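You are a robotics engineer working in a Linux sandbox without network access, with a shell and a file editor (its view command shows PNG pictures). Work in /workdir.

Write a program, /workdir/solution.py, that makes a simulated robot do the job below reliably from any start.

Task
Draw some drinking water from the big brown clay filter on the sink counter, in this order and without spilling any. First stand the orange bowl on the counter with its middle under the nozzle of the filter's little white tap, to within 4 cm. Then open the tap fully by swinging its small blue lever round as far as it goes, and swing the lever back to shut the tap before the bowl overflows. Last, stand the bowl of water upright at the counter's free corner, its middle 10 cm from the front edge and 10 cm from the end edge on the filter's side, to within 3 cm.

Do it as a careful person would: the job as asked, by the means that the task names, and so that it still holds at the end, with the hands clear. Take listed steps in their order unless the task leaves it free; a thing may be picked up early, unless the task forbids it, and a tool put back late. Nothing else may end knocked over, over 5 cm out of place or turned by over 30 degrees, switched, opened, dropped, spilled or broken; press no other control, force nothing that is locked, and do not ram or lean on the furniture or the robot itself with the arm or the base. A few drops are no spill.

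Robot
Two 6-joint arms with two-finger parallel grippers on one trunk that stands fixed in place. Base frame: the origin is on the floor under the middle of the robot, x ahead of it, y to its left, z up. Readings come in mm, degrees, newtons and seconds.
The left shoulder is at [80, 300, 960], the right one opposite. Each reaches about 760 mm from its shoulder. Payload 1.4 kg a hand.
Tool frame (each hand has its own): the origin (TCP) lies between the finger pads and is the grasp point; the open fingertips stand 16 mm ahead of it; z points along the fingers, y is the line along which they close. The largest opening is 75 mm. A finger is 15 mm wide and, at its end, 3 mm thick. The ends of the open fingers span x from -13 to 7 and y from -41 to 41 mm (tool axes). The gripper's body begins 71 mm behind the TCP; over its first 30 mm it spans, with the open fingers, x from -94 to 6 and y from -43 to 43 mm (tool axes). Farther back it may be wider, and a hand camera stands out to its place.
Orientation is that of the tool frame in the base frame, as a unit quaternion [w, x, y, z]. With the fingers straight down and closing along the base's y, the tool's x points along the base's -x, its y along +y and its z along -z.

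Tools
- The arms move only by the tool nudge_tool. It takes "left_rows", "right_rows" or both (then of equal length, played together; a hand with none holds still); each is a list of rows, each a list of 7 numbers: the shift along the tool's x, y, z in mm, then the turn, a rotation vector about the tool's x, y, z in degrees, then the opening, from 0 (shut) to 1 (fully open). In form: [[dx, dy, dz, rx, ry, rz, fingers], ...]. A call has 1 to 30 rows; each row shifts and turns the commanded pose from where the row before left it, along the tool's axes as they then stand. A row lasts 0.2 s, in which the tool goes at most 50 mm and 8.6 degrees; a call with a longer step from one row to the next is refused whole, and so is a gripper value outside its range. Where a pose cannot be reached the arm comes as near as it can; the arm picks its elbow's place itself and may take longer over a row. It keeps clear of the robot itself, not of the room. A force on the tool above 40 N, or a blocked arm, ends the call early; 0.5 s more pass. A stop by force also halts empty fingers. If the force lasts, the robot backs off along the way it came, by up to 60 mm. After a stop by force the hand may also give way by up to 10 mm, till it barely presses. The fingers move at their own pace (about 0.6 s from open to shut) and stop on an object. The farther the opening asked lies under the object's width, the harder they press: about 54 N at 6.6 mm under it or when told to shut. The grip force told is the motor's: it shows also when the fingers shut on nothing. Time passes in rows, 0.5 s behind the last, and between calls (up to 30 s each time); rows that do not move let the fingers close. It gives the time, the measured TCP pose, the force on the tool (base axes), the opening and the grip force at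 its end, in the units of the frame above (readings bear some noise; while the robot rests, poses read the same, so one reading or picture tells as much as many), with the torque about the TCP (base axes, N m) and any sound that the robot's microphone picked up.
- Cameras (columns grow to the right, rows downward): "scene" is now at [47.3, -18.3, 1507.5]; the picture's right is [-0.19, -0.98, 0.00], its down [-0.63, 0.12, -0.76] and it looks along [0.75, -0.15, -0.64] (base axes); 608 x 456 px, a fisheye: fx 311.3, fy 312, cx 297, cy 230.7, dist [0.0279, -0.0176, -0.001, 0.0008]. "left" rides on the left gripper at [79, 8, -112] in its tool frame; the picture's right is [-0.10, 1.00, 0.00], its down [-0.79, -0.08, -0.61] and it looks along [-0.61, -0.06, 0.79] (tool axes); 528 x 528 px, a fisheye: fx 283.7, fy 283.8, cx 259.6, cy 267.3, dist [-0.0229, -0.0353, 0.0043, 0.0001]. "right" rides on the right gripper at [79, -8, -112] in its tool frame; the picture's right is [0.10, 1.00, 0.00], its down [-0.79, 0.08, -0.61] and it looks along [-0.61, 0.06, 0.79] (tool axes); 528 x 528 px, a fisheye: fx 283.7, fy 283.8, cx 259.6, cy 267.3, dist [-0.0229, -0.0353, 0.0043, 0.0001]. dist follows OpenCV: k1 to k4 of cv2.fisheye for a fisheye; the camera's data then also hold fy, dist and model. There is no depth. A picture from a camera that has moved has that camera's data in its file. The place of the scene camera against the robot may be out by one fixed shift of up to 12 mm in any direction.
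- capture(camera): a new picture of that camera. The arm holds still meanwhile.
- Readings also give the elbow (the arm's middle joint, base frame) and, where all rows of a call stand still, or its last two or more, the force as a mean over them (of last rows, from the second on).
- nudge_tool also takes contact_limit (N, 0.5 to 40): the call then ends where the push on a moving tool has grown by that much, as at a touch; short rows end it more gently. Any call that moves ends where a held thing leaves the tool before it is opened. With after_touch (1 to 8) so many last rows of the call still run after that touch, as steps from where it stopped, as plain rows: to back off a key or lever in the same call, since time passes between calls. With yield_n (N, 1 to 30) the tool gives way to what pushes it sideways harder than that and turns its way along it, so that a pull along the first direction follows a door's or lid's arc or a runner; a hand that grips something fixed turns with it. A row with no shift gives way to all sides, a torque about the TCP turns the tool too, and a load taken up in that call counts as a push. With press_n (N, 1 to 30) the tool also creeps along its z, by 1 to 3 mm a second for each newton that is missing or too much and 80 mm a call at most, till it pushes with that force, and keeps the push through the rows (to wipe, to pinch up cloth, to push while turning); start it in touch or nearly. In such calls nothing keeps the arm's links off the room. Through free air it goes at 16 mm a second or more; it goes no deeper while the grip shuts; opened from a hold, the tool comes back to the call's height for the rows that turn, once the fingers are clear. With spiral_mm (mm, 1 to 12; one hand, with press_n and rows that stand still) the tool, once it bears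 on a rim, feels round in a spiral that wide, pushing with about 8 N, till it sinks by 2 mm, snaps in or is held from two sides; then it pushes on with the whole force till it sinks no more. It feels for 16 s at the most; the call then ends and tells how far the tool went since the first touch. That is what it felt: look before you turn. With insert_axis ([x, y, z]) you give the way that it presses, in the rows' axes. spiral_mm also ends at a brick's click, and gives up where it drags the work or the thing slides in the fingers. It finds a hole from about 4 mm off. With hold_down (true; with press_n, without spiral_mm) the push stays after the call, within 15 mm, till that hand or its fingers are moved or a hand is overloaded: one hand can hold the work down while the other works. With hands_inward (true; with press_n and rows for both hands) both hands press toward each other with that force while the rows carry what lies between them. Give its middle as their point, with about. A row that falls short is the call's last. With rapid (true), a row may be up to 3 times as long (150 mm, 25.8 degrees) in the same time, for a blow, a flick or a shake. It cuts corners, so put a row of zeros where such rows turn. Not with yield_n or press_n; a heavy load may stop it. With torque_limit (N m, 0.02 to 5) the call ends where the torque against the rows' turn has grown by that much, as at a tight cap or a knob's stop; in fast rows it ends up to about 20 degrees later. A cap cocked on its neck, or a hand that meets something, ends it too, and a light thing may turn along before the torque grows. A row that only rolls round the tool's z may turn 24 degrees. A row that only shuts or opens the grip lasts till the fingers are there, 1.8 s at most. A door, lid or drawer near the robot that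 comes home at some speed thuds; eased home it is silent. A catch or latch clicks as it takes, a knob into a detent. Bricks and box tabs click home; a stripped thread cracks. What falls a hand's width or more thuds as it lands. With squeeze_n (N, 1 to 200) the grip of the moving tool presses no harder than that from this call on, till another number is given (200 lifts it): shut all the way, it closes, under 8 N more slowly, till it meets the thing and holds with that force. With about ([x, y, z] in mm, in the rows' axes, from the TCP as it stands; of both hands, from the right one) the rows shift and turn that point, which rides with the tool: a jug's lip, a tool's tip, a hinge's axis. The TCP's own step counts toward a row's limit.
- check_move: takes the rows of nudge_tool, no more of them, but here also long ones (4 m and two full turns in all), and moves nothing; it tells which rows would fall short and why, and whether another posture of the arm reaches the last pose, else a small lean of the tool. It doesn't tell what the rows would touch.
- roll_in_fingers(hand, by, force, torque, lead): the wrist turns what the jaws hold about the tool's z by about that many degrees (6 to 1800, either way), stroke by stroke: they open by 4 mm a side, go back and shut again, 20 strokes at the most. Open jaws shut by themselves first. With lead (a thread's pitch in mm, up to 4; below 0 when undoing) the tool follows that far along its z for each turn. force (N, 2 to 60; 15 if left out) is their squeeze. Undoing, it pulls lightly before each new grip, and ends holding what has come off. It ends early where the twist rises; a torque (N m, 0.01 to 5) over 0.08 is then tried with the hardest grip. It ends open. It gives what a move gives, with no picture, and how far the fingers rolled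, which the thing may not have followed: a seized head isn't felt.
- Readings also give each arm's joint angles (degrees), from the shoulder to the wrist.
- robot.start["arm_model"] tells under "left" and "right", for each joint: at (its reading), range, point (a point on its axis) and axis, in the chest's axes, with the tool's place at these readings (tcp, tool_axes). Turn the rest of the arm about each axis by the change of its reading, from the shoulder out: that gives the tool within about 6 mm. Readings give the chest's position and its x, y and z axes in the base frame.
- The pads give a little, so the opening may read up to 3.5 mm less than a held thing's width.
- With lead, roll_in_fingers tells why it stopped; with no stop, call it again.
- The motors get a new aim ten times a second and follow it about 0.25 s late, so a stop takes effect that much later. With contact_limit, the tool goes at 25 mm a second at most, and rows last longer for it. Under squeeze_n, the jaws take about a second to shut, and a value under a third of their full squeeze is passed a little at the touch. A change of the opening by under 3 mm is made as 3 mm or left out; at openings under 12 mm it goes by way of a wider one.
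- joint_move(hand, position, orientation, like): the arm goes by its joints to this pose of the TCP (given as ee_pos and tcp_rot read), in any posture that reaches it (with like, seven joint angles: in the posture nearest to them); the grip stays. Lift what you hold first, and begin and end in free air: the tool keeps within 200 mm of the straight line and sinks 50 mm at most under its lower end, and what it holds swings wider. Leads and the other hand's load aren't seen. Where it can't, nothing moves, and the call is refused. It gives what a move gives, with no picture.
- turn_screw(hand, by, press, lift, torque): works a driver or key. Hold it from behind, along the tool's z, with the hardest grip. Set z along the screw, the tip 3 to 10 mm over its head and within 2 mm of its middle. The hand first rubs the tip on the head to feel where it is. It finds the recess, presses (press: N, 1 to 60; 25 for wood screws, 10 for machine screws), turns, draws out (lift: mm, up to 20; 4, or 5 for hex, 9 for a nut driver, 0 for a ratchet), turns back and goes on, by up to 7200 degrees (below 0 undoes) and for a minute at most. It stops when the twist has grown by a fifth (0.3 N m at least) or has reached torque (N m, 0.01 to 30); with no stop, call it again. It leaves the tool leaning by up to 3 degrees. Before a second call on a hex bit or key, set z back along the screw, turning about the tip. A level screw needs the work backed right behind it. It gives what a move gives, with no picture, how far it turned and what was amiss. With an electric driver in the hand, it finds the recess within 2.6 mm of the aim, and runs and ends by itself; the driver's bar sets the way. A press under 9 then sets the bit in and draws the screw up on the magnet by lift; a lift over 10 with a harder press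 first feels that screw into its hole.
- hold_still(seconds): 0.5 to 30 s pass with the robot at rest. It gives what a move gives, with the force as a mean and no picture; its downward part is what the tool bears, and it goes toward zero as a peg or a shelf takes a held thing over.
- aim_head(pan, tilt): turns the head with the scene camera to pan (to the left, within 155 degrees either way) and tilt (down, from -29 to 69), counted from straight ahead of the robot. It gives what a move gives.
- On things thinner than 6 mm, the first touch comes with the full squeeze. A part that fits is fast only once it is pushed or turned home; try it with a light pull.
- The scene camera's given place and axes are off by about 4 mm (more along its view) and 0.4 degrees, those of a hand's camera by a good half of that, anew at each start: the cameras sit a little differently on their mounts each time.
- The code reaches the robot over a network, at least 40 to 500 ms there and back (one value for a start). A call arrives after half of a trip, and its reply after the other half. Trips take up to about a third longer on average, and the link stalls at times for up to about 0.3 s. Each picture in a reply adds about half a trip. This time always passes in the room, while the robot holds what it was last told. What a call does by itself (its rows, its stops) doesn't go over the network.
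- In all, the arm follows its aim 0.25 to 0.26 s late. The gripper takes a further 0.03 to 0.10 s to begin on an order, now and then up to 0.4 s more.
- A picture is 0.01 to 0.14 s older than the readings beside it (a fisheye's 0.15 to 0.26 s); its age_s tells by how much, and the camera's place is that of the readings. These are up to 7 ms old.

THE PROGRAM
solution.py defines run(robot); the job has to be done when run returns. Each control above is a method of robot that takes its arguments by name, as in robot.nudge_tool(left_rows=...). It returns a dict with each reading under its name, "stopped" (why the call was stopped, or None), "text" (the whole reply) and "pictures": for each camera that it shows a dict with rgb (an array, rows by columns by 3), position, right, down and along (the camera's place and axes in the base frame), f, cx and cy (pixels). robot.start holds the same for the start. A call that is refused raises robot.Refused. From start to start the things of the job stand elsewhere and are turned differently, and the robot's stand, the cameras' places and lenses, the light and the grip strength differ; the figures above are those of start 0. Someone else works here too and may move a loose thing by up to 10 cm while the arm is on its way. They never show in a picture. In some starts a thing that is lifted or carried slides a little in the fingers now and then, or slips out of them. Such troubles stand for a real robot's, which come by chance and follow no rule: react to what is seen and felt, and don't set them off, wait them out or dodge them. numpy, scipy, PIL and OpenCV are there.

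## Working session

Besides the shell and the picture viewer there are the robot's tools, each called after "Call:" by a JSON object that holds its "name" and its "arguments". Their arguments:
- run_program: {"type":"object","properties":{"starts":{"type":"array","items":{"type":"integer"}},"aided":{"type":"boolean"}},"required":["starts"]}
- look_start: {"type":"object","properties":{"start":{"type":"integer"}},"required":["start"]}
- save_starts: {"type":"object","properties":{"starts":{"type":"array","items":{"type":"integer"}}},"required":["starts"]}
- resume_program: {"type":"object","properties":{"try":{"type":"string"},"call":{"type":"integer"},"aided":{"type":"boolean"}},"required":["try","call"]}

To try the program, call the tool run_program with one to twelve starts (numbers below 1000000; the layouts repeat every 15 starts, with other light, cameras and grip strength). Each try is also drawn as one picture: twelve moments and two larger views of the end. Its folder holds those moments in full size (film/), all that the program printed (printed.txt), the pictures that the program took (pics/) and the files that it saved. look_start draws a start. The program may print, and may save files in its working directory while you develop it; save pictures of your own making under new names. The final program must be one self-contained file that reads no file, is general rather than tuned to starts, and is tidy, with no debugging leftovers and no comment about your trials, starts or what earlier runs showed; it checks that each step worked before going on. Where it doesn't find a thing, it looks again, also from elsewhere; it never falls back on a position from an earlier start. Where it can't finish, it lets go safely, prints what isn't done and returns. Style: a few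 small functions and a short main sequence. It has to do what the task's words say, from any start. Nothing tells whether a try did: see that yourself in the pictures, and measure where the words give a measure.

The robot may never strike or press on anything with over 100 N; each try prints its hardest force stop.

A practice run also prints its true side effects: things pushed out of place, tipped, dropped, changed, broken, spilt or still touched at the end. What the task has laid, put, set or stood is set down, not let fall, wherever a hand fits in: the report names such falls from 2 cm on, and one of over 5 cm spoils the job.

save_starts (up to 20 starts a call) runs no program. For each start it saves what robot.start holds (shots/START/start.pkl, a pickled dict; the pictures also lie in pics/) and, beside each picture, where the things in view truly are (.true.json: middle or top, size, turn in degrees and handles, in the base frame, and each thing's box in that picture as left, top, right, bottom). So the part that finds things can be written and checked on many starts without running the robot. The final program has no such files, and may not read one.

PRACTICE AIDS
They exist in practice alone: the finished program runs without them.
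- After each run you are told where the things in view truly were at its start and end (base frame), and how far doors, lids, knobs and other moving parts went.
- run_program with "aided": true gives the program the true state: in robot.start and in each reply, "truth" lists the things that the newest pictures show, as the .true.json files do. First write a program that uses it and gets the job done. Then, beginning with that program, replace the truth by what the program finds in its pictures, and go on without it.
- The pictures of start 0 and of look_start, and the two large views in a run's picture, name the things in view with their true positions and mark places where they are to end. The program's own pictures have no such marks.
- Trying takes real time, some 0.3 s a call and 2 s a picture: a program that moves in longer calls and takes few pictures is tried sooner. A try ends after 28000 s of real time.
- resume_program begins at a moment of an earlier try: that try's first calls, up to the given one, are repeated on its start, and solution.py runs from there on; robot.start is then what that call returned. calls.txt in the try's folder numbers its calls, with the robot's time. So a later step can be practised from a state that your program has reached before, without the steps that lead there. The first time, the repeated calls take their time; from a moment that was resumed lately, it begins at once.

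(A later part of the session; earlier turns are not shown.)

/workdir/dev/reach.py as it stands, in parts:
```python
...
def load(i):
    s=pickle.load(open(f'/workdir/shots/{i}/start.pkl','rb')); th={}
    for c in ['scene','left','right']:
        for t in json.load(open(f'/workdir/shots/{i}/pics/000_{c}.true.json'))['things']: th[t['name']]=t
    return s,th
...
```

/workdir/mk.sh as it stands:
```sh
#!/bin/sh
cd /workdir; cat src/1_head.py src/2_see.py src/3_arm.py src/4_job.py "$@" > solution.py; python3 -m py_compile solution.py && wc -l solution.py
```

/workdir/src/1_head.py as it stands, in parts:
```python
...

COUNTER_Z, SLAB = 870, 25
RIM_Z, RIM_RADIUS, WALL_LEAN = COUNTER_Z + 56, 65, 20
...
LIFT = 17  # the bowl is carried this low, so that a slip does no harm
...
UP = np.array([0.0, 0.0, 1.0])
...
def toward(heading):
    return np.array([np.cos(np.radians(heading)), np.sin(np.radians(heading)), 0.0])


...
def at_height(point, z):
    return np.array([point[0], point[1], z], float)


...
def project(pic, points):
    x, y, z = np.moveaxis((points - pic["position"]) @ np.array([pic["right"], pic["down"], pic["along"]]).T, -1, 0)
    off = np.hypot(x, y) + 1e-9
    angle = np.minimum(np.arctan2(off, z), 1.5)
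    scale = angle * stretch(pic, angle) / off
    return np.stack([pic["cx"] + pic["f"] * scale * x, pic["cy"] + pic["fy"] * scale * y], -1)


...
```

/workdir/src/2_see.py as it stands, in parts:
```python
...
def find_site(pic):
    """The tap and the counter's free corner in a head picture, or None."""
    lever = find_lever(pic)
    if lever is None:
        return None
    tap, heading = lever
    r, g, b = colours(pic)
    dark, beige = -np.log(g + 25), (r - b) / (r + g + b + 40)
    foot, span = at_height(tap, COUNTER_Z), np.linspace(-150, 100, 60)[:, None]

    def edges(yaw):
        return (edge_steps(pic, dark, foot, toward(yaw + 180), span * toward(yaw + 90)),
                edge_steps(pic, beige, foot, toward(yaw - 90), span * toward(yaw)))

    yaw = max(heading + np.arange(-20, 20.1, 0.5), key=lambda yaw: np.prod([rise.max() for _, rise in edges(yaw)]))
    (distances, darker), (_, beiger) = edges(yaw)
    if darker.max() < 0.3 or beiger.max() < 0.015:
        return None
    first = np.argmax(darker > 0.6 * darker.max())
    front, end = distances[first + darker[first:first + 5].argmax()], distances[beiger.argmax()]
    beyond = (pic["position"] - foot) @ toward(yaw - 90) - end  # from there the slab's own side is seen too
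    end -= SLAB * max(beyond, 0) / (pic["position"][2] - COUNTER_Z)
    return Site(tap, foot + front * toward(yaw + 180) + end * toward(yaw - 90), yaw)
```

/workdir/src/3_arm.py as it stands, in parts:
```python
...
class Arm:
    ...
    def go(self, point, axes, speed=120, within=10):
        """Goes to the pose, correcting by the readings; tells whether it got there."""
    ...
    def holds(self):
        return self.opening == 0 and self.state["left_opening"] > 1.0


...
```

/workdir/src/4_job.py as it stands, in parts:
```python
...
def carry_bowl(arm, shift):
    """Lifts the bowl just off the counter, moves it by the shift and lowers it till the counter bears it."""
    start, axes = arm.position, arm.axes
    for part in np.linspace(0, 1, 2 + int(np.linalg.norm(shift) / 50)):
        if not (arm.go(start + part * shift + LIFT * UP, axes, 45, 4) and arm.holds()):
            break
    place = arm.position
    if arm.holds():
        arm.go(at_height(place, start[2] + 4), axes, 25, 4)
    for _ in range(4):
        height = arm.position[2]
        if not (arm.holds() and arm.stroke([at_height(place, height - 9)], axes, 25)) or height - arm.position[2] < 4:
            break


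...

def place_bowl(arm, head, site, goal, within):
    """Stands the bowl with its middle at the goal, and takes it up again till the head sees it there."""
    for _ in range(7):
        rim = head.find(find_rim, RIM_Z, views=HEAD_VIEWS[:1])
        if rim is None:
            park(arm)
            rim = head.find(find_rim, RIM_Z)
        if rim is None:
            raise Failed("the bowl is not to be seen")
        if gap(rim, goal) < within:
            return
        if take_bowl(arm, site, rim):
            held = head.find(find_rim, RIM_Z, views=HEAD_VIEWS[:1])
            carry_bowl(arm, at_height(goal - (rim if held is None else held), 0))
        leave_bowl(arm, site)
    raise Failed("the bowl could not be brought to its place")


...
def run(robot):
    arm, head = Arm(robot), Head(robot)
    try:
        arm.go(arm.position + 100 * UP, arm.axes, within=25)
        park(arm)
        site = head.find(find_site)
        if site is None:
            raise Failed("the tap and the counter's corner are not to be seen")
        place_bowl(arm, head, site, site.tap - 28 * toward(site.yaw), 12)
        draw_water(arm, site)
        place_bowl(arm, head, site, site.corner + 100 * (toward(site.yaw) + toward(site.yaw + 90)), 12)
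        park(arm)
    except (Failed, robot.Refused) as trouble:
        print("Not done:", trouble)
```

```bash
cd /workdir; head -105 runs/009_start2/printed.txt | cut -c1-190
```

```text
   1.6  stroke [396.5 299.7 985. ] err [ 0.  -0.7  0.2] rot 0.2 F [-3.1, -0.3, -3.0] open 75.1 elbow 73  
   4.6  stroke [ 330.  320. 1060.] err [-1.   0.7  1.4] rot 0.5 F [2.6, -0.9, 3.8] open 75.1 elbow 122  
   4.6 SITE Site(tap=array([ 567. ,  -12.8, 1027. ]), corner=array([277.5,  19.6, 870. ]), yaw=np.float64(-44.86568563853002)) true [554.0, -10.0, 1025.0]
   4.6 RIM head [([522.0, 158.7, 926.0, 0.0, -0.0], 1.0)]  true ([513.0, 159.0, 898.0], 0) snap 2
   9.3  stroke [ 463.3  229.8 1006. ] err [ -2.3   1.6 -10.3] rot 1.6 F [-6.0, 0.2, -1.1] open 41.1 elbow 123  
   9.3 RIM hand [([512.3, 154.5, 921.4, 0.6, -0.6], 0.92)]  true ([513.0, 159.0, 898.0], 0) snap 3
  11.0  stroke [507.8 216.2 966.4] err [ 5.6 -0.9 10.1] rot 1.2 F [-6.2, 1.2, -2.0] open 41.1 elbow 118  
  12.0  stroke [507.8 216.2 966.4] err [0.9 0.7 0.8] rot 0.4 F [0.3, 0.2, 1.5] open 41.1 elbow 120  
  12.0 RIM hand [([512.6, 157.8, 921.2, 0.7, -0.6], 0.78)]  true ([513.0, 159.0, 898.0], 0) snap 4
  13.7  stroke [522.9 216.9 939.2] err [-0.9 -2.2 -3.8] rot 0.3 F [-0.8, 0.2, 1.4] open 41.1 elbow 120  
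  14.6  stroke [522.9 216.9 939.2] err [ 0.4 -0.9 -0.8] rot 0.5 F [0.6, -1.4, -3.2] open 41.1 elbow 119  
  16.1  stroke [522.9 216.9 911.2] err [1.4 1.8 3.7] rot 0.5 F [0.8, -0.7, 1.8] open 41.1 elbow 122  
  17.1  stroke [522.9 216.9 911.2] err [ 0.1 -0.3 -1.6] rot 0.4 F [0.1, -0.5, 3.2] open 41.1 elbow 123  
  17.1 grip 0 3.3 51.4
  17.1 == take_bowl True
  17.1 RIM head [([519.1, 160.3, 926.0, 0.0, -0.0], 0.62)]  true ([509.0, 160.0, 900.0], 3) snap 5
  19.8  stroke [523.  215.2 927.4] err [-2.8 -1.5 -5.8] rot 1.1 F [-1.5, 0.7, -5.4] open 3.3 elbow 121  
  20.7  stroke [523.  215.2 927.4] err [2.  1.5 2.6] rot 0.7 F [-0.6, -1.0, -2.8] open 3.3 elbow 121  
  22.6  stroke [530.  176.9 927.4] err [1.3 2.7 0.2] rot 0.5 F [0.4, 0.0, 0.5] open 3.0 elbow 119  
  24.4  stroke [537.  138.5 927.4] err [-2.6  0.1 -0.8] rot 0.6 F [-2.3, 1.9, -0.5] open 3.0 elbow 115  
  26.1  stroke [544.1 100.2 927.4] err [-0.3  2.4 -0.3] rot 0.3 F [-4.4, 2.4, -0.6] open 3.0 elbow 110  
  27.9  stroke [551.1  61.9 927.4] err [ 2.5 -1.9  1.2] rot 0.3 F [-5.3, 2.4, -0.5] open 3.0 elbow 103  
  29.2  stroke [553.6  60.  914.4] err [-0.7 -0.1  1.3] rot 0.5 F [-1.2, 0.6, 1.4] open 2.2 elbow 105  
  30.3  stroke [553.6  60.  906.7] err [ 2.8 -0.8  8.1] rot 1.4 F [-1.6, 0.5, 3.8] open 2.2 elbow 105  
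  30.3 == carry_bowl None
  30.3 grip 0.55 41.4 0.1
  33.3  stroke [555.1  59.8 952. ] err [ 0.8  0.4 -3.1] rot 0.5 F [0.1, -0.5, -4.6] open 41.4 elbow 100  
  34.8  stroke [ 486.1   71.8 1000. ] err [ 0.6 -2.4  1.8] rot 0.4 F [5.4, -1.7, 1.1] open 41.4 elbow 111  
  34.8 == leave_bowl None
  34.8 RIM head [([560.0, -4.2, 926.0, -0.0, -0.0], 0.77)]  true ([552.0, 0.0, 898.0], 0) snap 6
  36.2  stroke [ 501.3   66.9 1006. ] err [-1.  -1.1  0.3] rot 0.3 F [-5.6, 1.7, -1.9] open 41.4 elbow 106  
  36.2 RIM hand [([552.0, 1.0, 921.0, -0.6, -0.1], 0.88)]  true ([552.0, 0.0, 898.0], 0) snap 7
  37.9  stroke [547.6  62.7 966. ] err [-1.9  0.6 -1.1] rot 0.4 F [-6.5, 2.1, -0.2] open 41.4 elbow 100  
  37.9 RIM hand [([553.6, -0.5, 921.6, -0.5, -0.5], 0.82)]  true ([552.0, 0.0, 898.0], 0) snap 8
  39.6  stroke [563.9  58.6 939.6] err [1.2 0.8 2.1] rot 0.3 F [-5.6, 2.7, 0.4] open 41.4 elbow 98  
  40.6  stroke [563.9  58.6 939.6] err [ 2.1 -1.1  3.8] rot 0.6 F [0.8, -0.3, 2.6] open 41.4 elbow 98  
  41.5  stroke [563.9  58.6 939.6] err [-1.7  0.8 -2.9] rot 0.6 F [-2.5, 1.5, 0.6] open 41.4 elbow 99  
  42.4  stroke [563.9  58.6 939.6] err [ 2.4 -1.3  3.7] rot 0.7 F [-4.9, 3.2, -2.2] open 41.4 elbow 98  
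  44.0  stroke [563.9  58.6 911.6] err [-0.1  1.5 -3.2] rot 0.5 F [0.2, 0.8, 1.9] open 41.4 elbow 102  
  44.9  stroke [563.9  58.6 911.6] err [-1.   0.3 -3.7] rot 0.4 F [3.6, -0.7, -0.8] open 41.4 elbow 102  
  45.9  stroke [563.9  58.6 911.6] err [-0.4  0.6 -0.8] rot 0.3 F [-0.8, -0.1, -2.5] open 41.4 elbow 102  
  45.9 grip 0 3.7 50.9
  45.9 == take_bowl True
  45.9 RIM head [([557.2, -1.2, 926.0, -0.0, -0.0], 0.55)]  true ([550.0, 2.0, 899.0], 2) snap 9
  48.5  stroke [564.1  57.8 929.7] err [-1.5  1.8 -5.5] rot 1.2 F [-0.9, -0.2, -3.5] open 3.7 elbow 100  
  49.5  stroke [564.1  57.8 929.7] err [-1.2  0.8 -4. ] rot 0.8 F [3.5, -1.6, -1.4] open 3.7 elbow 100  
  50.4  stroke [564.1  57.8 929.7] err [-1.5  1.6 -3.4] rot 0.7 F [4.9, -2.1, -1.5] open 3.7 elbow 100  
  51.4  stroke [564.1  57.8 929.7] err [-1.3  2.2 -1.1] rot 0.9 F [3.7, -1.8, -2.8] open 3.7 elbow 99  
  52.5  stroke [554.1  66.  929.7] err [ 3.9 -3.   4.3] rot 0.9 F [4.4, -2.6, -1.3] open 3.7 elbow 102  
  53.5  stroke [554.1  66.  929.7] err [0.1 0.  0.5] rot 0.7 F [7.2, -3.2, -0.9] open 3.7 elbow 104  
  54.9  stroke [554.2  66.  916.7] err [ 0.1 -2.7  5.7] rot 1.0 F [-1.6, 1.1, 0.4] open 3.7 elbow 105  
  56.0  stroke [554.2  66.  916.7] err [ 0.   0.9 -0.6] rot 0.2 F [-5.1, 1.6, -1.1] open 3.7 elbow 105  
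  57.2  stroke [554.2  66.  907.1] err [ 2.6 -1.6  5.3] rot 0.7 F [0.5, -0.5, 1.9] open 3.7 elbow 105  
  57.2 == carry_bowl None
  57.2 grip 0.55 41.4 0.1
  60.0  stroke [556.5  64.6 953.4] err [ 0.9 -0.1 -1.9] rot 0.1 F [0.0, -0.6, -2.6] open 41.4 elbow 100  
  61.6  stroke [ 487.5   76.6 1001.4] err [ 0.9 -0.4  4.8] rot 0.8 F [6.4, -1.7, 1.8] open 41.4 elbow 111  
  61.6 == leave_bowl None
  61.6 RIM head [([553.3, 4.7, 926.0, -0.0, -0.0], 0.78)]  true ([545.0, 9.0, 898.0], 0) snap 10
  61.6 == place_bowl None
  64.3  stroke [ 454.1   31.3 1056. ] err [-0.1 -0.   4.2] rot 0.8 F [0.8, 0.3, 2.3] open 74.7 elbow 133  
  64.3 TAP [([554.5, -9.7, 1021.6, 0.3, -0.8, -0.4, -0.0], 0.62)]  true 0.0 snap 11
  66.2  stroke [ 482.4   15.4 1020.6] err [-0.1 -2.1 -8.4] rot 0.9 F [-4.2, 3.2, 1.5] open 74.7 elbow 130  
  67.1  stroke [ 482.4   15.4 1020.6] err [ 0.1  0.7 -3. ] rot 1.0 F [1.1, -2.0, -1.3] open 74.7 elbow 130  
  67.1 TAP [([559.6, -9.3, 1022.7, 0.3, -1.2, 0.4, 0.0], 0.78)]  true 0.0 snap 12
  68.9  stroke [ 520.1    0.7 1021.7] err [-1.4  1.4  5.2] rot 0.8 F [-2.5, 1.6, 1.6] open 74.7 elbow 121  
  69.8  stroke [ 520.1    0.7 1021.7] err [ 0.3  0.  -2.8] rot 0.4 F [-3.5, 1.9, 0.2] open 74.7 elbow 120  
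  70.8  stroke [ 520.1    0.7 1021.7] err [ 0.6 -1.  -1. ] rot 0.4 F [-0.7, 0.6, -4.0] open 74.7 elbow 120  
  70.8 TAP [([560.2, -10.5, 1023.7, 0.6, -0.1, -1.0, -0.0], 0.69)]  true 0.0 snap 13
  72.1  stroke [ 520.7   -0.5 1022.7] err [ 0.6 -0.3  2.5] rot 0.7 F [-0.7, 0.1, -1.9] open 74.7 elbow 120  
  74.7  stroke [ 502.9  -62.7 1022.7] err [ 6.  14.5 -1.4] rot 3.3 F [-3.2, 6.8, 1.0] open 74.7 elbow 113  
  76.2  stroke [ 520.7   -0.5 1022.7] err [ -2.1 -15.2  -2.5] rot 3.0 F [2.2, -2.4, -0.5] open 74.7 elbow 118  
  76.2 TAP [([562.5, -8.7, 1023.9, 0.6, -0.0, -1.0, 81.5], 0.59)]  true 80.0 snap 14
  85.2  stroke [ 523.     1.3 1022.9] err [-0.6 -0.9  2.3] rot 0.4 F [0.8, -2.3, -1.8] open 74.7 elbow 119  
  88.9  stroke [ 553.7   67.6 1022.9] err [ -8.7 -21.8  -0.1] rot 5.1 F [3.0, -7.1, -3.4] open 74.7 elbow 121  
  90.9  stroke [ 523.     1.3 1022.9] err [12.7 20.5  0.3] rot 5.0 F [-3.2, 3.3, -1.1] open 74.7 elbow 119  
  90.9 TAP [([559.1, -10.1, 1022.3, 0.6, -0.0, -1.0, 0.3], 0.78)]  true -0.0 snap 15
  93.0  stroke [ 441.7   36.1 1051.3] err [ 3.4 -1.7  3.7] rot 1.0 F [4.7, -5.4, -1.1] open 74.7 elbow 136  
  93.0 == draw_water None
  93.0 RIM head [([554.8, 4.0, 926.0, 0.0, -0.0], 0.48)]  true ([545.0, 9.0, 898.0], 0) snap 16
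  95.9  stroke [ 496.1   75.1 1006. ] err [-3.6  2.8  3.3] rot 0.4 F [-6.0, 2.4, -1.8] open 41.4 elbow 108  
  95.9 RIM hand [([544.5, 9.1, 921.2, -0.8, -0.1], 0.93)]  true ([545.0, 9.0, 898.0], 0) snap 17
  97.7  stroke [540.   70.8 966.2] err [-1.1 -1.  -9.4] rot 1.4 F [-6.5, 1.7, -0.4] open 41.4 elbow 103  
  98.7  stroke [540.   70.8 966.2] err [ 0.4 -0.5 -3.7] rot 0.6 F [6.5, -3.2, 0.6] open 41.4 elbow 102  
  98.7 RIM hand [([546.5, 8.9, 922.5, -0.7, -0.6], 0.78)]  true ([545.0, 9.0, 898.0], 0) snap 18
 100.4  stroke [556.7  68.1 940.5] err [ 0.4 -1.1  3.5] rot 0.4 F [-5.0, 1.6, -0.3] open 41.4 elbow 101  
 101.3  stroke [556.7  68.1 940.5] err [2.9 2.  1.3] rot 0.5 F [2.7, -0.9, 2.8] open 41.4 elbow 101  
 102.3  stroke [556.7  68.1 940.5] err [-1.3 -0.5 -2.7] rot 0.3 F [1.4, -0.2, 1.0] open 41.4 elbow 102  
 103.2  stroke [556.7  68.1 940.5] err [-0.7  0.6 -1.8] rot 0.4 F [0.9, -0.7, -2.2] open 41.4 elbow 102  
 104.8  stroke [556.7  68.1 912.5] err [ 1.6 -2.2  5. ] rot 0.4 F [0.2, 0.4, 1.8] open 41.4 elbow 104  
 105.7  stroke [556.7  68.1 912.5] err [0.3 0.8 0.5] rot 0.2 F [0.9, -0.2, 2.1] open 41.4 elbow 105  
 105.7 grip 0 3.3 50.9
 105.7 == take_bowl True
 105.7 RIM head [([550.9, 7.8, 926.0, -0.0, -0.0], 0.47)]  true ([543.0, 10.0, 899.0], 2) snap 19
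 108.7  stroke [556.6  67.9 930.3] err [ -2.3   2.5 -15.5] rot 2.2 F [-1.7, 0.4, -5.2] open 3.0 elbow 103  
 109.9  stroke [556.6  67.9 930.3] err [-1.9  2.1 -3.9] rot 1.1 F [3.4, 0.0, -2.6] open 3.0 elbow 103  
 110.8  stroke [556.6  67.9 930.3] err [-1.1  1.1 -2.1] rot 0.5 F [2.8, -1.1, -2.8] open 3.0 elbow 103  
 112.5  stroke [512.6  71.9 930.3] err [-1.8 -0.5 -4.4] rot 0.8 F [5.1, -1.5, -2.1] open 3.0 elbow 115  
 113.5  stroke [512.6  71.9 930.3] err [1.  2.  0.2] rot 0.5 F [2.0, -1.7, -3.7] open 3.0 elbow 115  
 115.4  stroke [468.6  76.  930.3] err [-1.7 -1.4 -1.5] rot 0.4 F [4.2, -1.2, -2.9] open 3.0 elbow 126  
 117.1  stroke [424.7  80.  930.3] err [ 2.  -0.2  0.7] rot 0.4 F [6.2, -3.9, -2.0] open 3.0 elbow 134  
 118.5  stroke [426.7  79.8 917.3] err [-1.3  0.3 -0.9] rot 0.3 F [0.2, -0.2, 0.6] open 3.0 elbow 136  
 119.6  stroke [426.7  79.8 907.4] err [ 4.  -3.3  6.4] rot 0.8 F [-0.1, 0.1, 2.0] open 3.0 elbow 136  
 119.6 == carry_bowl None
 119.6 grip 0.55 41.1 0.0
```

View /workdir/runs/009_start2/film.png

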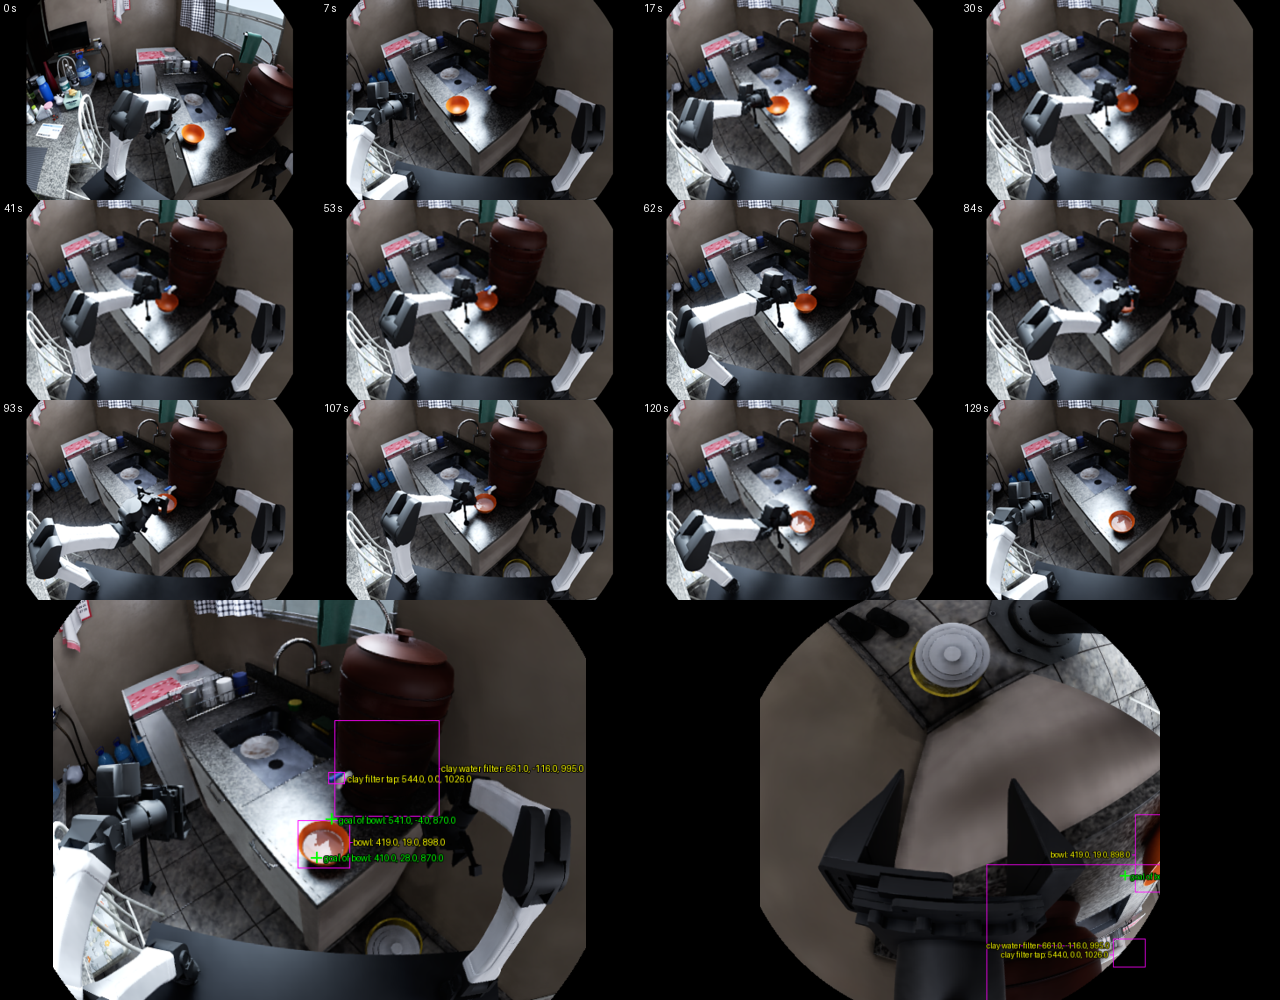

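```bash
cd /workdir; cat > dev/snaps.py <<'E'
import sys,pickle,numpy as np
from PIL import Image, ImageDraw
exec(open('/workdir/src/1_head.py').read())
# usage: snaps.py cols size file... ; head pictures are cropped round the bowl when it is known
cols,size=int(sys.argv[1]),int(sys.argv[2]); ims=[]
for f in sys.argv[3:]:
    s=pickle.load(open(f,'rb')); r=s['reply']; p=r['pictures'][s['cam']]; im=Image.fromarray(p['rgb'])
    b=[t for t in r.get('truth',[]) or [] if t['name']=='bowl']
    if s['cam']=='scene' and b:
        x,y=project(p,np.array([b[0]['centre']])+[0,0,28.])[0].astype(int); im=im.crop((x-60,y-60,x+60,y+60))
    im=im.resize((size,size*im.height//im.width),Image.BICUBIC); ImageDraw.Draw(im).text((3,3),f[5:],fill=(255,255,0)); ims.append(im)
W=Image.new('RGB',(size*min(cols,len(ims)),size*((len(ims)+cols-1)//cols)))
for j,i in enumerate(ims): W.paste(i,(size*(j%cols),size*(j//cols)))
W.save('/tmp/m.png')
E
D=runs/009_start2; python3 dev/snaps.py 3 500 $D/snap1[346789].pkl $D/snap2[01].pkl $D/snap15.pkl
```

```text
(no output)
```

View /tmp/m.png

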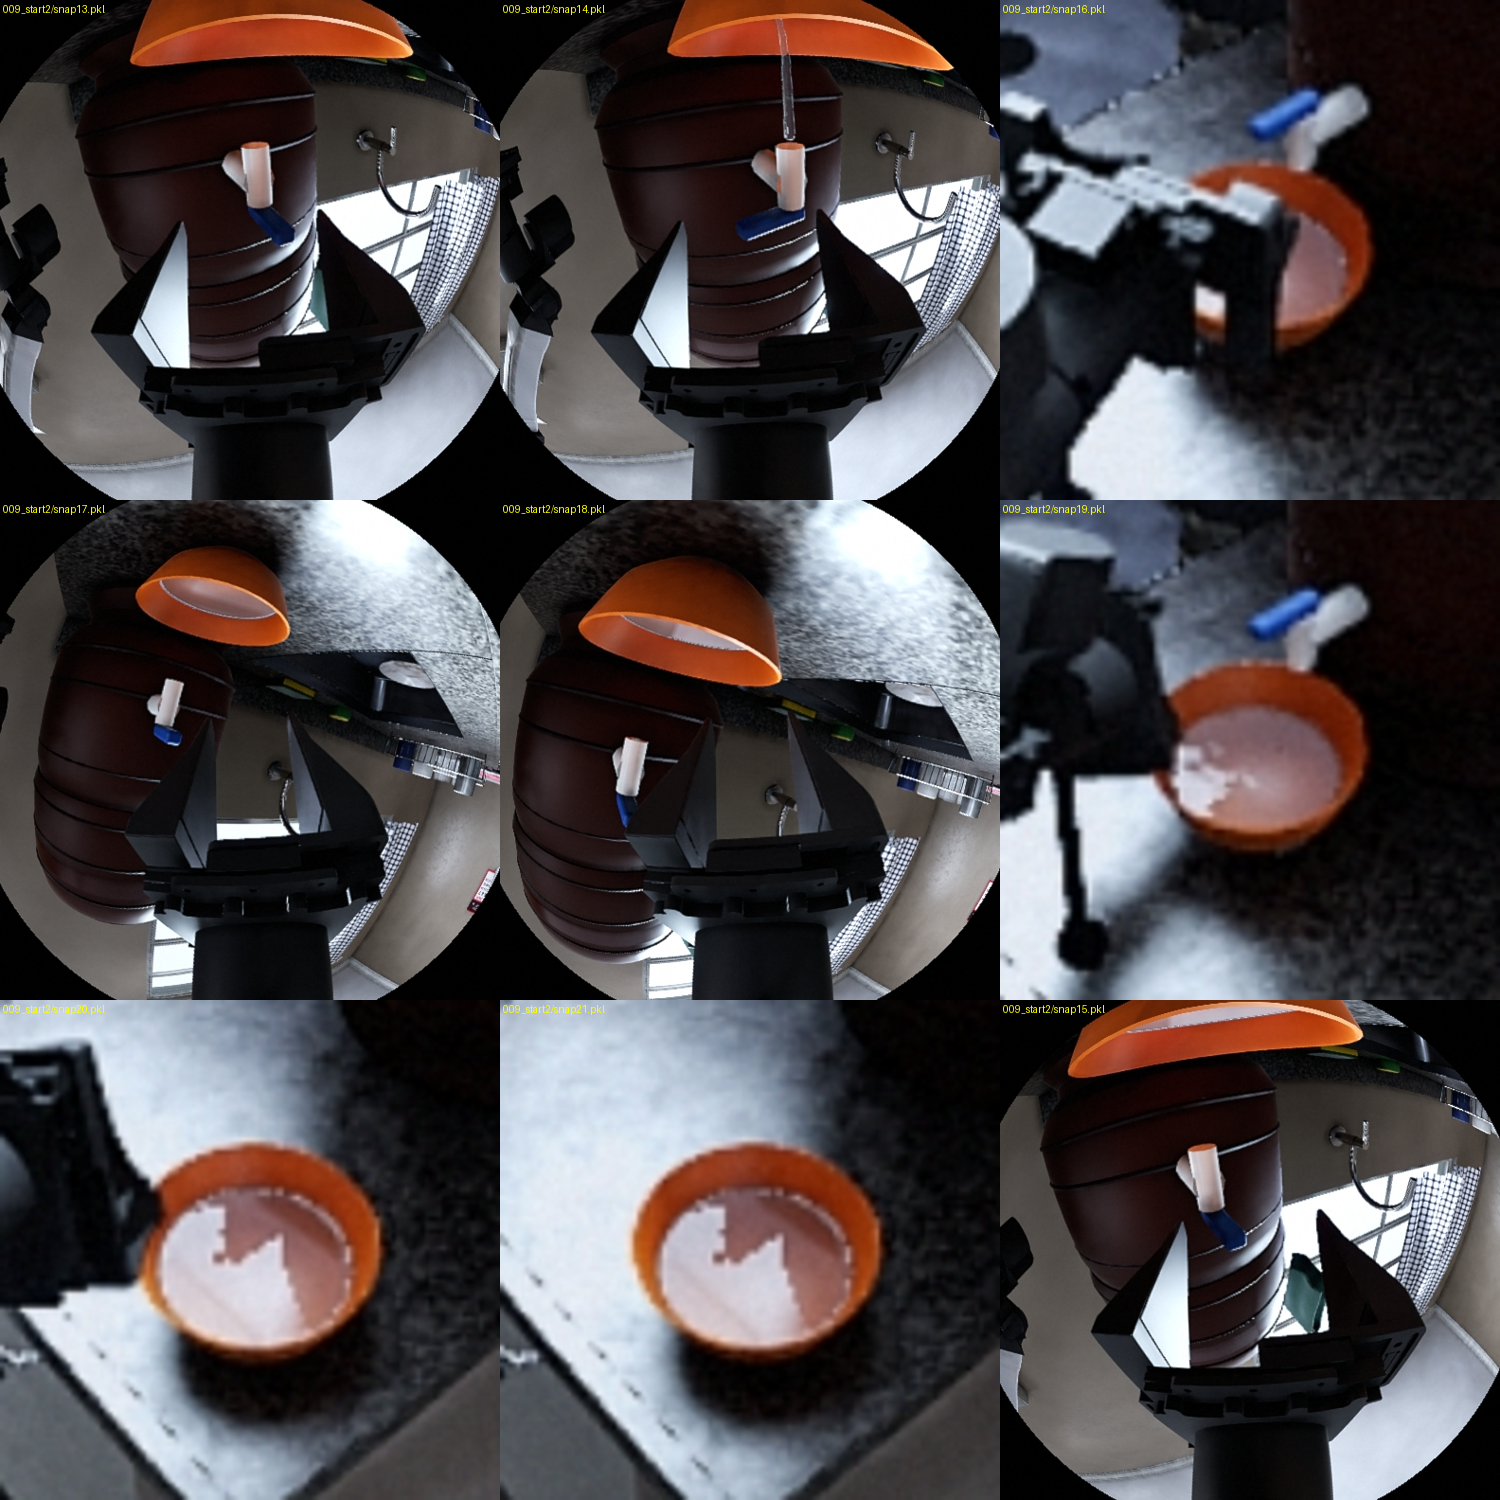

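```bash
cd /workdir; python3 - <<'E'
s=open('src/4_job.py').read()
s=s.replace('''    for part in np.linspace(0, 1, 2 + int(np.linalg.norm(shift) / 50)):
        if not (arm.go(start + part * shift + LIFT * UP, axes, 45, 4) and arm.holds()):
            break
    place = arm.position
''','''    for place in np.linspace(start, start + shift, 2 + int(np.linalg.norm(shift) / 50)):
        if not (arm.go(place + LIFT * UP, axes, 45, 4) and arm.holds()):
            place = arm.position
            break
''')
s=s.replace('''def place_bowl(arm, head, site, goal, within):
    """Stands the bowl with its middle at the goal, and takes it up again till the head sees it there."""''','''def place_bowl(arm, head, site, goal, within, short):
    """Stands the bowl at the goal, aiming a little short of it; takes it up again till the head sees it there."""''')
s=s.replace('''at_height(goal - (rim if held is None else held), 0))''','''at_height(goal - short * toward(site.yaw) - (rim if held is None else held), 0))''')
s=s.replace("site.tap - 28 * toward(site.yaw), 12)","site.tap - 16 * toward(site.yaw), 20, 16)").replace("toward(site.yaw + 90)), 12)","toward(site.yaw + 90)), 13, 5)")
open('src/4_job.py','w').write(s)
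s=open('src/2_see.py').read()
s=s.replace("front, end = distances[first + darker[first:first + 5].argmax()], distances[beiger.argmax()]","front, end = distances[first + darker[first:first + 5].argmax()] + BEVEL, distances[beiger.argmax()]")
open('src/2_see.py','w').write(s)
s=open('src/1_head.py').read()
s=s.replace("COUNTER_Z, SLAB = 870, 25","COUNTER_Z, SLAB, BEVEL = 870, 25, 4")
open('src/1_head.py','w').write(s)
E
./mk.sh dev/hooks.py
```

```text
547 solution.py
```

Call:
{"name": "run_program", "arguments": {"starts": [0,1,3,4,6,7,8,9,11,12,13,14], "aided": true}}

```text
start 0: the program ran to its end; ended at 115 s after 82 calls; force stops 0; side effects: none; picture: runs/010_start0/film.png
truly, at the start (base frame, mm): bowl middle [574.0, 25.0, 898.0], turned -68.0 degrees; sink counter near end top [573.0, 7.0, 870.0], turned -45.0 degrees; clay filter tap middle [615.0, -71.0, 1026.0], turned to 0.0 degrees (shut 0.0, open 80.0); clay water filter middle [732.0, -187.0, 995.0], turned -135.0 degrees
truly, at the end (base frame, mm): bowl middle [482.0, -39.0, 898.0], turned -58.0 degrees; sink counter near end top [573.0, 7.0, 870.0], turned -45.0 degrees; clay filter tap middle [615.0, -71.0, 1026.0], turned to -0.0 degrees (shut 0.0, open 80.0); clay water filter middle [732.0, -187.0, 995.0], turned -135.0 degrees
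truly, parts that move: clay filter tap turns from 0 (shut) to 80 (open) degrees: 0 at the start, 0 to 80 on the way, -0 at the end; sink window lever turns from 0 (shut) to 60 (open) degrees: -0 at the start, -0 to -0 on the way, -0 at the end
ow 65  
  83.5  stroke [623.2  -4.7 960.9] err [ 1.5 -1.9  6.5] rot 1.0 F [-1.4, -0.1, 1.4] open 40.8 elbow 65  
  84.5  stroke [623.2  -4.7 960.9] err [-0.6  0.5 -0.2] rot 0.2 F [-5.7, 3.2, -0.5] open 40.8 elbow 66  
  86.1  stroke [623.2  -4.7 932.9] err [ 0.3 -0.8  5.1] rot 0.6 F [0.1, -0.6, 2.3] open 40.8 elbow 70  
  87.3  stroke [623.2  -4.7 932.9] err [-0.7  1.5 -4.1] rot 0.6 F [-9.4, 4.0, -0.3] open 40.8 elbow 70  
  88.3  stroke [623.2  -4.7 932.9] err [ 2.  -1.8  6.2] rot 0.5 F [-8.5, 5.1, -1.1] open 40.8 elbow 68  
  89.3  stroke [623.2  -4.7 932.9] err [-0.6  1.  -4.6] rot 0.3 F [4.9, -2.9, 0.4] open 40.8 elbow 70  
  89.3 grip 0 7.2 53.9
  89.3 == take_bowl True
  89.3 RIM head [([618.8, -47.1, 926.0, -0.0, -0.0], 0.77)]  true ([614.0, -57.0, 899.0], 1) snap 16
  92.1  stroke [623.1  -3.9 945.8] err [ -4.7   2.8 -14. ] rot 2.2 F [1.1, -0.5, -3.0] open 7.2 elbow 68  
  93.3  stroke [623.1  -3.9 945.8] err [ -3.5   2.5 -11.6] rot 1.8 F [-3.1, 2.2, -4.0] open 6.8 elbow 68  
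  94.5  stroke [623.1  -3.9 945.8] err [ 1.8 -0.3 -1.9] rot 0.2 F [6.7, -3.2, -2.5] open 6.8 elbow 67  
  96.5  stroke [578.5   1.2 945.8] err [-1.6  2.5 -6.3] rot 0.7 F [8.7, -4.2, -2.4] open 6.8 elbow 85  
  97.5  stroke [578.5   1.2 945.8] err [-0.3  2.   0.5] rot 0.7 F [-1.4, 0.8, -3.6] open 6.8 elbow 84  
  99.2  stroke [533.8   6.3 945.8] err [ 2.3 -2.1 -0.4] rot 0.7 F [6.9, -3.0, -1.8] open 6.8 elbow 98  
 101.3  stroke [489.2  11.4 945.8] err [-0.5  0.7 -1. ] rot 0.3 F [8.1, -3.7, -2.4] open 6.8 elbow 110  
 102.7  stroke [489.2  11.4 932.8] err [ 2.2 -2.7  3.9] rot 0.7 F [1.4, 0.5, 0.0] open 6.8 elbow 110  
 103.8  stroke [489.2  11.4 932.8] err [-0.9  0.5 -2.1] rot 0.4 F [1.4, -2.4, -2.1] open 6.8 elbow 111  
 105.0  stroke [489.2  11.4 921.7] err [ 0.9 -1.8  6.7] rot 0.6 F [-0.3, 0.0, 0.7] open 6.8 elbow 112  
 105.0 == carry_bowl None
 105.0 grip 0.55 40.8 0.0
 108.0  stroke [493.7   6.7 975.5] err [ 2.4 -0.5  8.5] rot 1.6 F [-0.4, 0.1, -2.2] open 40.8 elbow 106  
 109.0  stroke [493.7   6.7 975.5] err [ 0.5 -1.8  5. ] rot 1.0 F [-0.3, 1.1, 1.9] open 40.8 elbow 106  
 110.6  stroke [ 424.6   18.2 1023.5] err [-0.5 -0.3 -2.3] rot 0.7 F [6.8, -4.0, 1.6] open 40.8 elbow 113  
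 110.6 == leave_bowl None
 110.6 RIM head [([485.8, -30.6, 926.0, -0.0, -0.0], 0.7)]  true ([482.0, -39.0, 898.0], 0) snap 17
 110.6 == place_bowl None
 114.7  stroke [ 330.  320. 1060.] err [ 0.4  0.4 -2. ] rot 0.5 F [-0.7, -2.1, -1.8] open 40.8 elbow 122  
 114.7 END ([482.0, -39.0, 898.0], 0)

start 1: the program ran to its end; ended at 58 s after 50 calls; force stops 0; side effects: none; picture: runs/010_start1/film.png
truly, at the start (base frame, mm): bowl middle [504.0, 299.0, 898.0], turned -87.0 degrees; sink counter near end top [502.0, 219.0, 870.0], turned -45.0 degrees; clay filter tap middle [544.0, 141.0, 1026.0], turned to 0.0 degrees (shut 0.0, open 80.0); clay water filter middle [661.0, 25.0, 995.0], turned -135.0 degrees
truly, at the end (base frame, mm): bowl middle [537.0, 154.0, 898.0], turned -90.0 degrees; sink counter near end top [502.0, 219.0, 870.0], turned -45.0 degrees; clay filter tap middle [544.0, 141.0, 1026.0], turned to -0.0 degrees (shut 0.0, open 80.0); clay water filter middle [661.0, 25.0, 995.0], turned -135.0 degrees; clay filter top chamber middle [679.0, 7.0, 1220.0], turned -135.0 degrees; clay filter lid middle [679.0, 7.0, 1344.0], turned -45.0 degrees
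truly, parts that move: clay filter tap turns from 0 (shut) to 80 (open) degrees: 0 at the start, 0 to 80 on the way, -0 at the end
pen 40.8 elbow 111  
  31.4  stroke [548.2 207.3 961.5] err [ 1.1 -0.1  1.7] rot 0.4 F [3.9, -0.5, -1.2] open 40.8 elbow 112  
  32.9  stroke [ 479.4  220.2 1009.5] err [-0.4 -1.8  1.9] rot 0.3 F [5.7, -1.2, 1.6] open 40.8 elbow 120  
  32.9 == leave_bowl None
  32.9 RIM head [([535.2, 151.0, 926.0, -0.0, 0.0], 0.97)]  true ([537.0, 154.0, 898.0], 0) snap 6
  32.9 == place_bowl None
  35.3  stroke [ 440.7  176.  1056. ] err [ 0.   1.8 -0.6] rot 0.4 F [6.5, 0.5, 2.0] open 74.8 elbow 148  
  35.3 TAP [([546.3, 135.4, 1036.3, 1.0, -0.0, 0.8, 0.0], 0.78)]  true 0.0 snap 7
  36.9  stroke [ 474.5  161.4 1035.3] err [-0.5 -0.7 -2.5] rot 0.3 F [-4.2, 1.9, 0.7] open 74.8 elbow 145  
  36.9 TAP [([550.7, 130.5, 1036.1, 0.5, -1.8, 2.4, 0.0], 0.8)]  true 0.0 snap 8
  38.4  stroke [ 511.4  141.  1035.1] err [ 1.5 -0.1  6.7] rot 0.9 F [-4.1, 1.1, -1.1] open 74.8 elbow 135  
  39.2  stroke [ 511.4  141.  1035.1] err [-0.3 -0.1 -2. ] rot 0.3 F [-0.4, 0.3, 0.6] open 74.8 elbow 136  
  39.2 TAP [([549.6, 128.9, 1034.5, -0.1, -1.0, 3.0, 0.0], 0.73)]  true 0.0 snap 9
  40.3  stroke [ 510.3  139.4 1033.5] err [-0.   0.8 -1.8] rot 0.4 F [-1.5, 1.6, 1.0] open 74.8 elbow 136  
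  42.8  stroke [ 491.7   77.3 1033.5] err [ 4.2 13.4 -2.3] rot 3.4 F [-4.4, 6.0, 0.5] open 75.0 elbow 135  
  44.2  stroke [ 510.3  139.4 1033.5] err [ -2.1 -15.8   0.2] rot 3.7 F [-4.8, 0.5, 0.8] open 74.8 elbow 135  
  44.2 TAP [([549.4, 132.3, 1034.4, -0.2, -1.0, 3.0, 74.5], 0.63)]  true 80.0 snap 10
  45.6  stroke [ 510.1  142.8 1033.4] err [ 0.  -0.8  1.2] rot 0.3 F [4.2, -1.0, 0.2] open 74.8 elbow 136  
  48.0  stroke [ 491.4   80.7 1033.4] err [ 3.3 10.2 -1.1] rot 2.2 F [-7.3, 5.2, -0.1] open 75.0 elbow 135  
  49.5  stroke [ 510.1  142.8 1033.4] err [ -0.2 -11.4   2.7] rot 1.8 F [-3.4, -0.6, -1.0] open 74.8 elbow 136  
  49.5 TAP [([549.9, 131.7, 1034.8, -0.3, -1.0, 3.0, 73.8], 0.68)]  true 80.0 snap 11
  50.6  stroke [ 510.6  142.2 1033.8] err [ 0.1 -0.2 -1.7] rot 0.5 F [6.8, -1.5, -1.3] open 74.8 elbow 136  
  54.0  stroke [ 542.1  208.1 1033.8] err [ -6.9 -19.   -0.3] rot 4.3 F [-6.9, -3.3, -0.7] open 75.0 elbow 132  
  55.7  stroke [ 510.6  142.2 1033.8] err [11.1 17.7 -0.1] rot 4.4 F [2.9, -0.3, -1.7] open 74.8 elbow 135  
  55.7 TAP [([549.7, 128.8, 1035.2, -0.3, -1.0, 3.0, 0.5], 0.75)]  true -0.0 snap 12
  57.4  stroke [ 432.8  176.5 1064.2] err [-0.  -0.4  3.7] rot 0.6 F [3.3, -2.1, -0.3] open 74.8 elbow 148  
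Not done: the lever is not seen at its stop
  57.4 END ([537.0, 154.0, 898.0], 0)

start 3: the program ran to its end; ended at 124 s after 110 calls; force stops 0; side effects: none; picture: runs/010_start3/film.png
truly, at the start (base frame, mm): bowl middle [571.0, 291.0, 898.0], turned 76.0 degrees; sink counter near end top [573.0, 219.0, 870.0], turned -45.0 degrees; clay filter tap middle [615.0, 141.0, 1026.0], turned to 0.0 degrees (shut 0.0, open 80.0)
truly, at the end (base frame, mm): bowl middle [487.0, 170.0, 898.0], turned 91.0 degrees; sink counter near end top [573.0, 219.0, 870.0], turned -45.0 degrees; clay filter tap middle [615.0, 141.0, 1026.0], turned to -0.0 degrees (shut 0.0, open 80.0)
truly, parts that move: clay filter tap turns from 0 (shut) to 80 (open) degrees: 0 at the start, 0 to 80 on the way, -0 at the end
51.0, 898.0], 0) snap 27
  96.8  stroke [ 330.  320. 1060.] err [-0.7  2.1 -0.1] rot 0.5 F [-0.8, -2.1, -4.3] open 75.0 elbow 121  
  96.8 RIM head [([611.5, 160.0, 926.0, 0.0, -0.0], 0.72)]  true ([603.0, 151.0, 898.0], 0) snap 28
 100.0  stroke [ 552.7  231.  1006. ] err [ 3.6 -0.7  8.3] rot 0.4 F [-7.6, -1.3, -3.3] open 40.9 elbow 100  
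 100.0 RIM hand [([609.2, 147.5, 930.7, 1.0, -2.7], 0.93)]  true ([603.0, 151.0, 898.0], 0) snap 29
 101.5  stroke [604.5 209.2 975.7] err [-0.9  1.   1. ] rot 0.3 F [-9.7, 0.3, -0.8] open 40.9 elbow 92  
 101.5 RIM hand [([608.4, 147.1, 930.5, 0.7, -3.0], 0.63)]  true ([603.0, 151.0, 898.0], 0) snap 30
 102.9  stroke [618.5 206.2 948.5] err [-0.7 -0.6 -1. ] rot 0.2 F [-5.6, 0.7, -0.1] open 40.9 elbow 91  
 104.3  stroke [618.5 206.2 920.5] err [1.4 0.4 0.5] rot 0.2 F [4.4, 0.1, 1.8] open 40.9 elbow 94  
 104.3 grip 0 6.0 56.5
 104.3 == take_bowl True
 104.3 RIM head [([618.9, 160.3, 926.0, -0.0, -0.0], 0.62)]  true ([610.0, 150.0, 900.0], 4) snap 31
 107.0  stroke [619.  207.1 936. ] err [ -3.9   2.  -14.7] rot 2.3 F [8.4, -0.3, -2.9] open 6.0 elbow 93  
 108.1  stroke [619.  207.1 936. ] err [-2.1 -0.5 -6.8] rot 1.1 F [7.5, -0.2, -3.5] open 6.0 elbow 92  
 108.9  stroke [619.  207.1 936. ] err [-1.3 -0.4 -1. ] rot 0.5 F [5.5, -0.2, -3.5] open 6.0 elbow 92  
 110.5  stroke [575.7 214.5 936. ] err [ 0.3  0.2 -1.6] rot 0.2 F [5.2, -1.9, -3.0] open 6.0 elbow 106  
 112.2  stroke [532.3 221.9 936. ] err [-0.2  0.4 -1.8] rot 0.4 F [5.0, -1.2, -2.6] open 6.0 elbow 118  
 113.8  stroke [489.  229.4 936. ] err [-0.1  1.4  0.1] rot 0.3 F [5.1, -0.3, -1.8] open 6.0 elbow 128  
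 115.0  stroke [489.  229.4 923. ] err [ 0.8 -0.7  0.8] rot 0.4 F [-1.0, 0.4, 0.1] open 6.0 elbow 130  
 116.0  stroke [489.  229.4 914.8] err [2.4 0.4 4.4] rot 0.8 F [-0.3, 1.2, 0.6] open 5.8 elbow 130  
 117.1  stroke [489.  229.4 910.2] err [ 5.4 -1.5  8.3] rot 1.9 F [-0.8, 1.0, 2.7] open 5.8 elbow 131  
 117.1 == carry_bowl None
 117.1 grip 0.55 40.9 0.0
 120.2  stroke [494.6 228.2 960.9] err [ 2.1 -2.   2.9] rot 1.0 F [-0.7, 0.3, -2.5] open 40.9 elbow 125  
 121.6  stroke [ 425.6  240.  1008.9] err [0.2 0.8 4.2] rot 0.6 F [4.4, -0.2, 0.9] open 40.9 elbow 130  
 121.6 == leave_bowl None
 121.6 RIM head [([493.0, 179.0, 926.0, 0.0, -0.0], 0.77)]  true ([487.0, 170.0, 898.0], 0) snap 32
 121.6 == place_bowl None
 123.7  stroke [ 330.  320. 1060.] err [ 1.2 -0.9 -1.1] rot 0.2 F [-0.1, -1.6, -3.3] open 40.9 elbow 122  
 123.7 END ([487.0, 170.0, 898.0], 0)

start 4: the program ran to its end; ended at 111 s after 89 calls; force stops 0; side effects: none; picture: runs/010_start4/film.png
truly, at the start (base frame, mm): bowl middle [603.0, 172.0, 898.0], turned 71.0 degrees; sink counter near end top [608.0, 113.0, 870.0], turned -45.0 degrees; clay filter tap middle [651.0, 35.0, 1026.0], turned to 0.0 degrees (shut 0.0, open 80.0); clay water filter middle [767.0, -81.0, 995.0], turned -135.0 degrees
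truly, at the end (base frame, mm): bowl middle [514.0, 67.0, 898.0], turned 62.0 degrees; sink counter near end top [608.0, 113.0, 870.0], turned -45.0 degrees; clay filter tap middle [651.0, 35.0, 1026.0], turned to -0.0 degrees (shut 0.0, open 80.0); clay water filter middle [767.0, -81.0, 995.0], turned -135.0 degrees
truly, parts that move: clay filter tap turns from 0 (shut) to 80 (open) degrees: 0 at the start, 0 to 80 on the way, -0 at the end
5, -0.8] open 40.9 elbow 87  
  82.4 RIM hand [([642.7, 42.6, 923.4, 0.4, -0.4], 0.98)]  true ([647.0, 45.0, 898.0], 0) snap 20
  83.9  stroke [638.2 104.3 968.4] err [-1.5 -2.  -0.1] rot 0.4 F [-7.5, 1.0, -0.2] open 40.9 elbow 76  
  83.9 RIM hand [([644.6, 45.8, 924.5, 0.6, -0.6], 0.83)]  true ([647.0, 45.0, 898.0], 0) snap 21
  85.5  stroke [654.8 104.9 942.5] err [ 0.2 -0.3 -0. ] rot 0.3 F [-8.8, 2.0, -0.7] open 40.9 elbow 73  
  87.0  stroke [654.8 104.9 914.5] err [2.6 0.1 0.6] rot 0.3 F [4.8, -1.9, 1.8] open 40.9 elbow 76  
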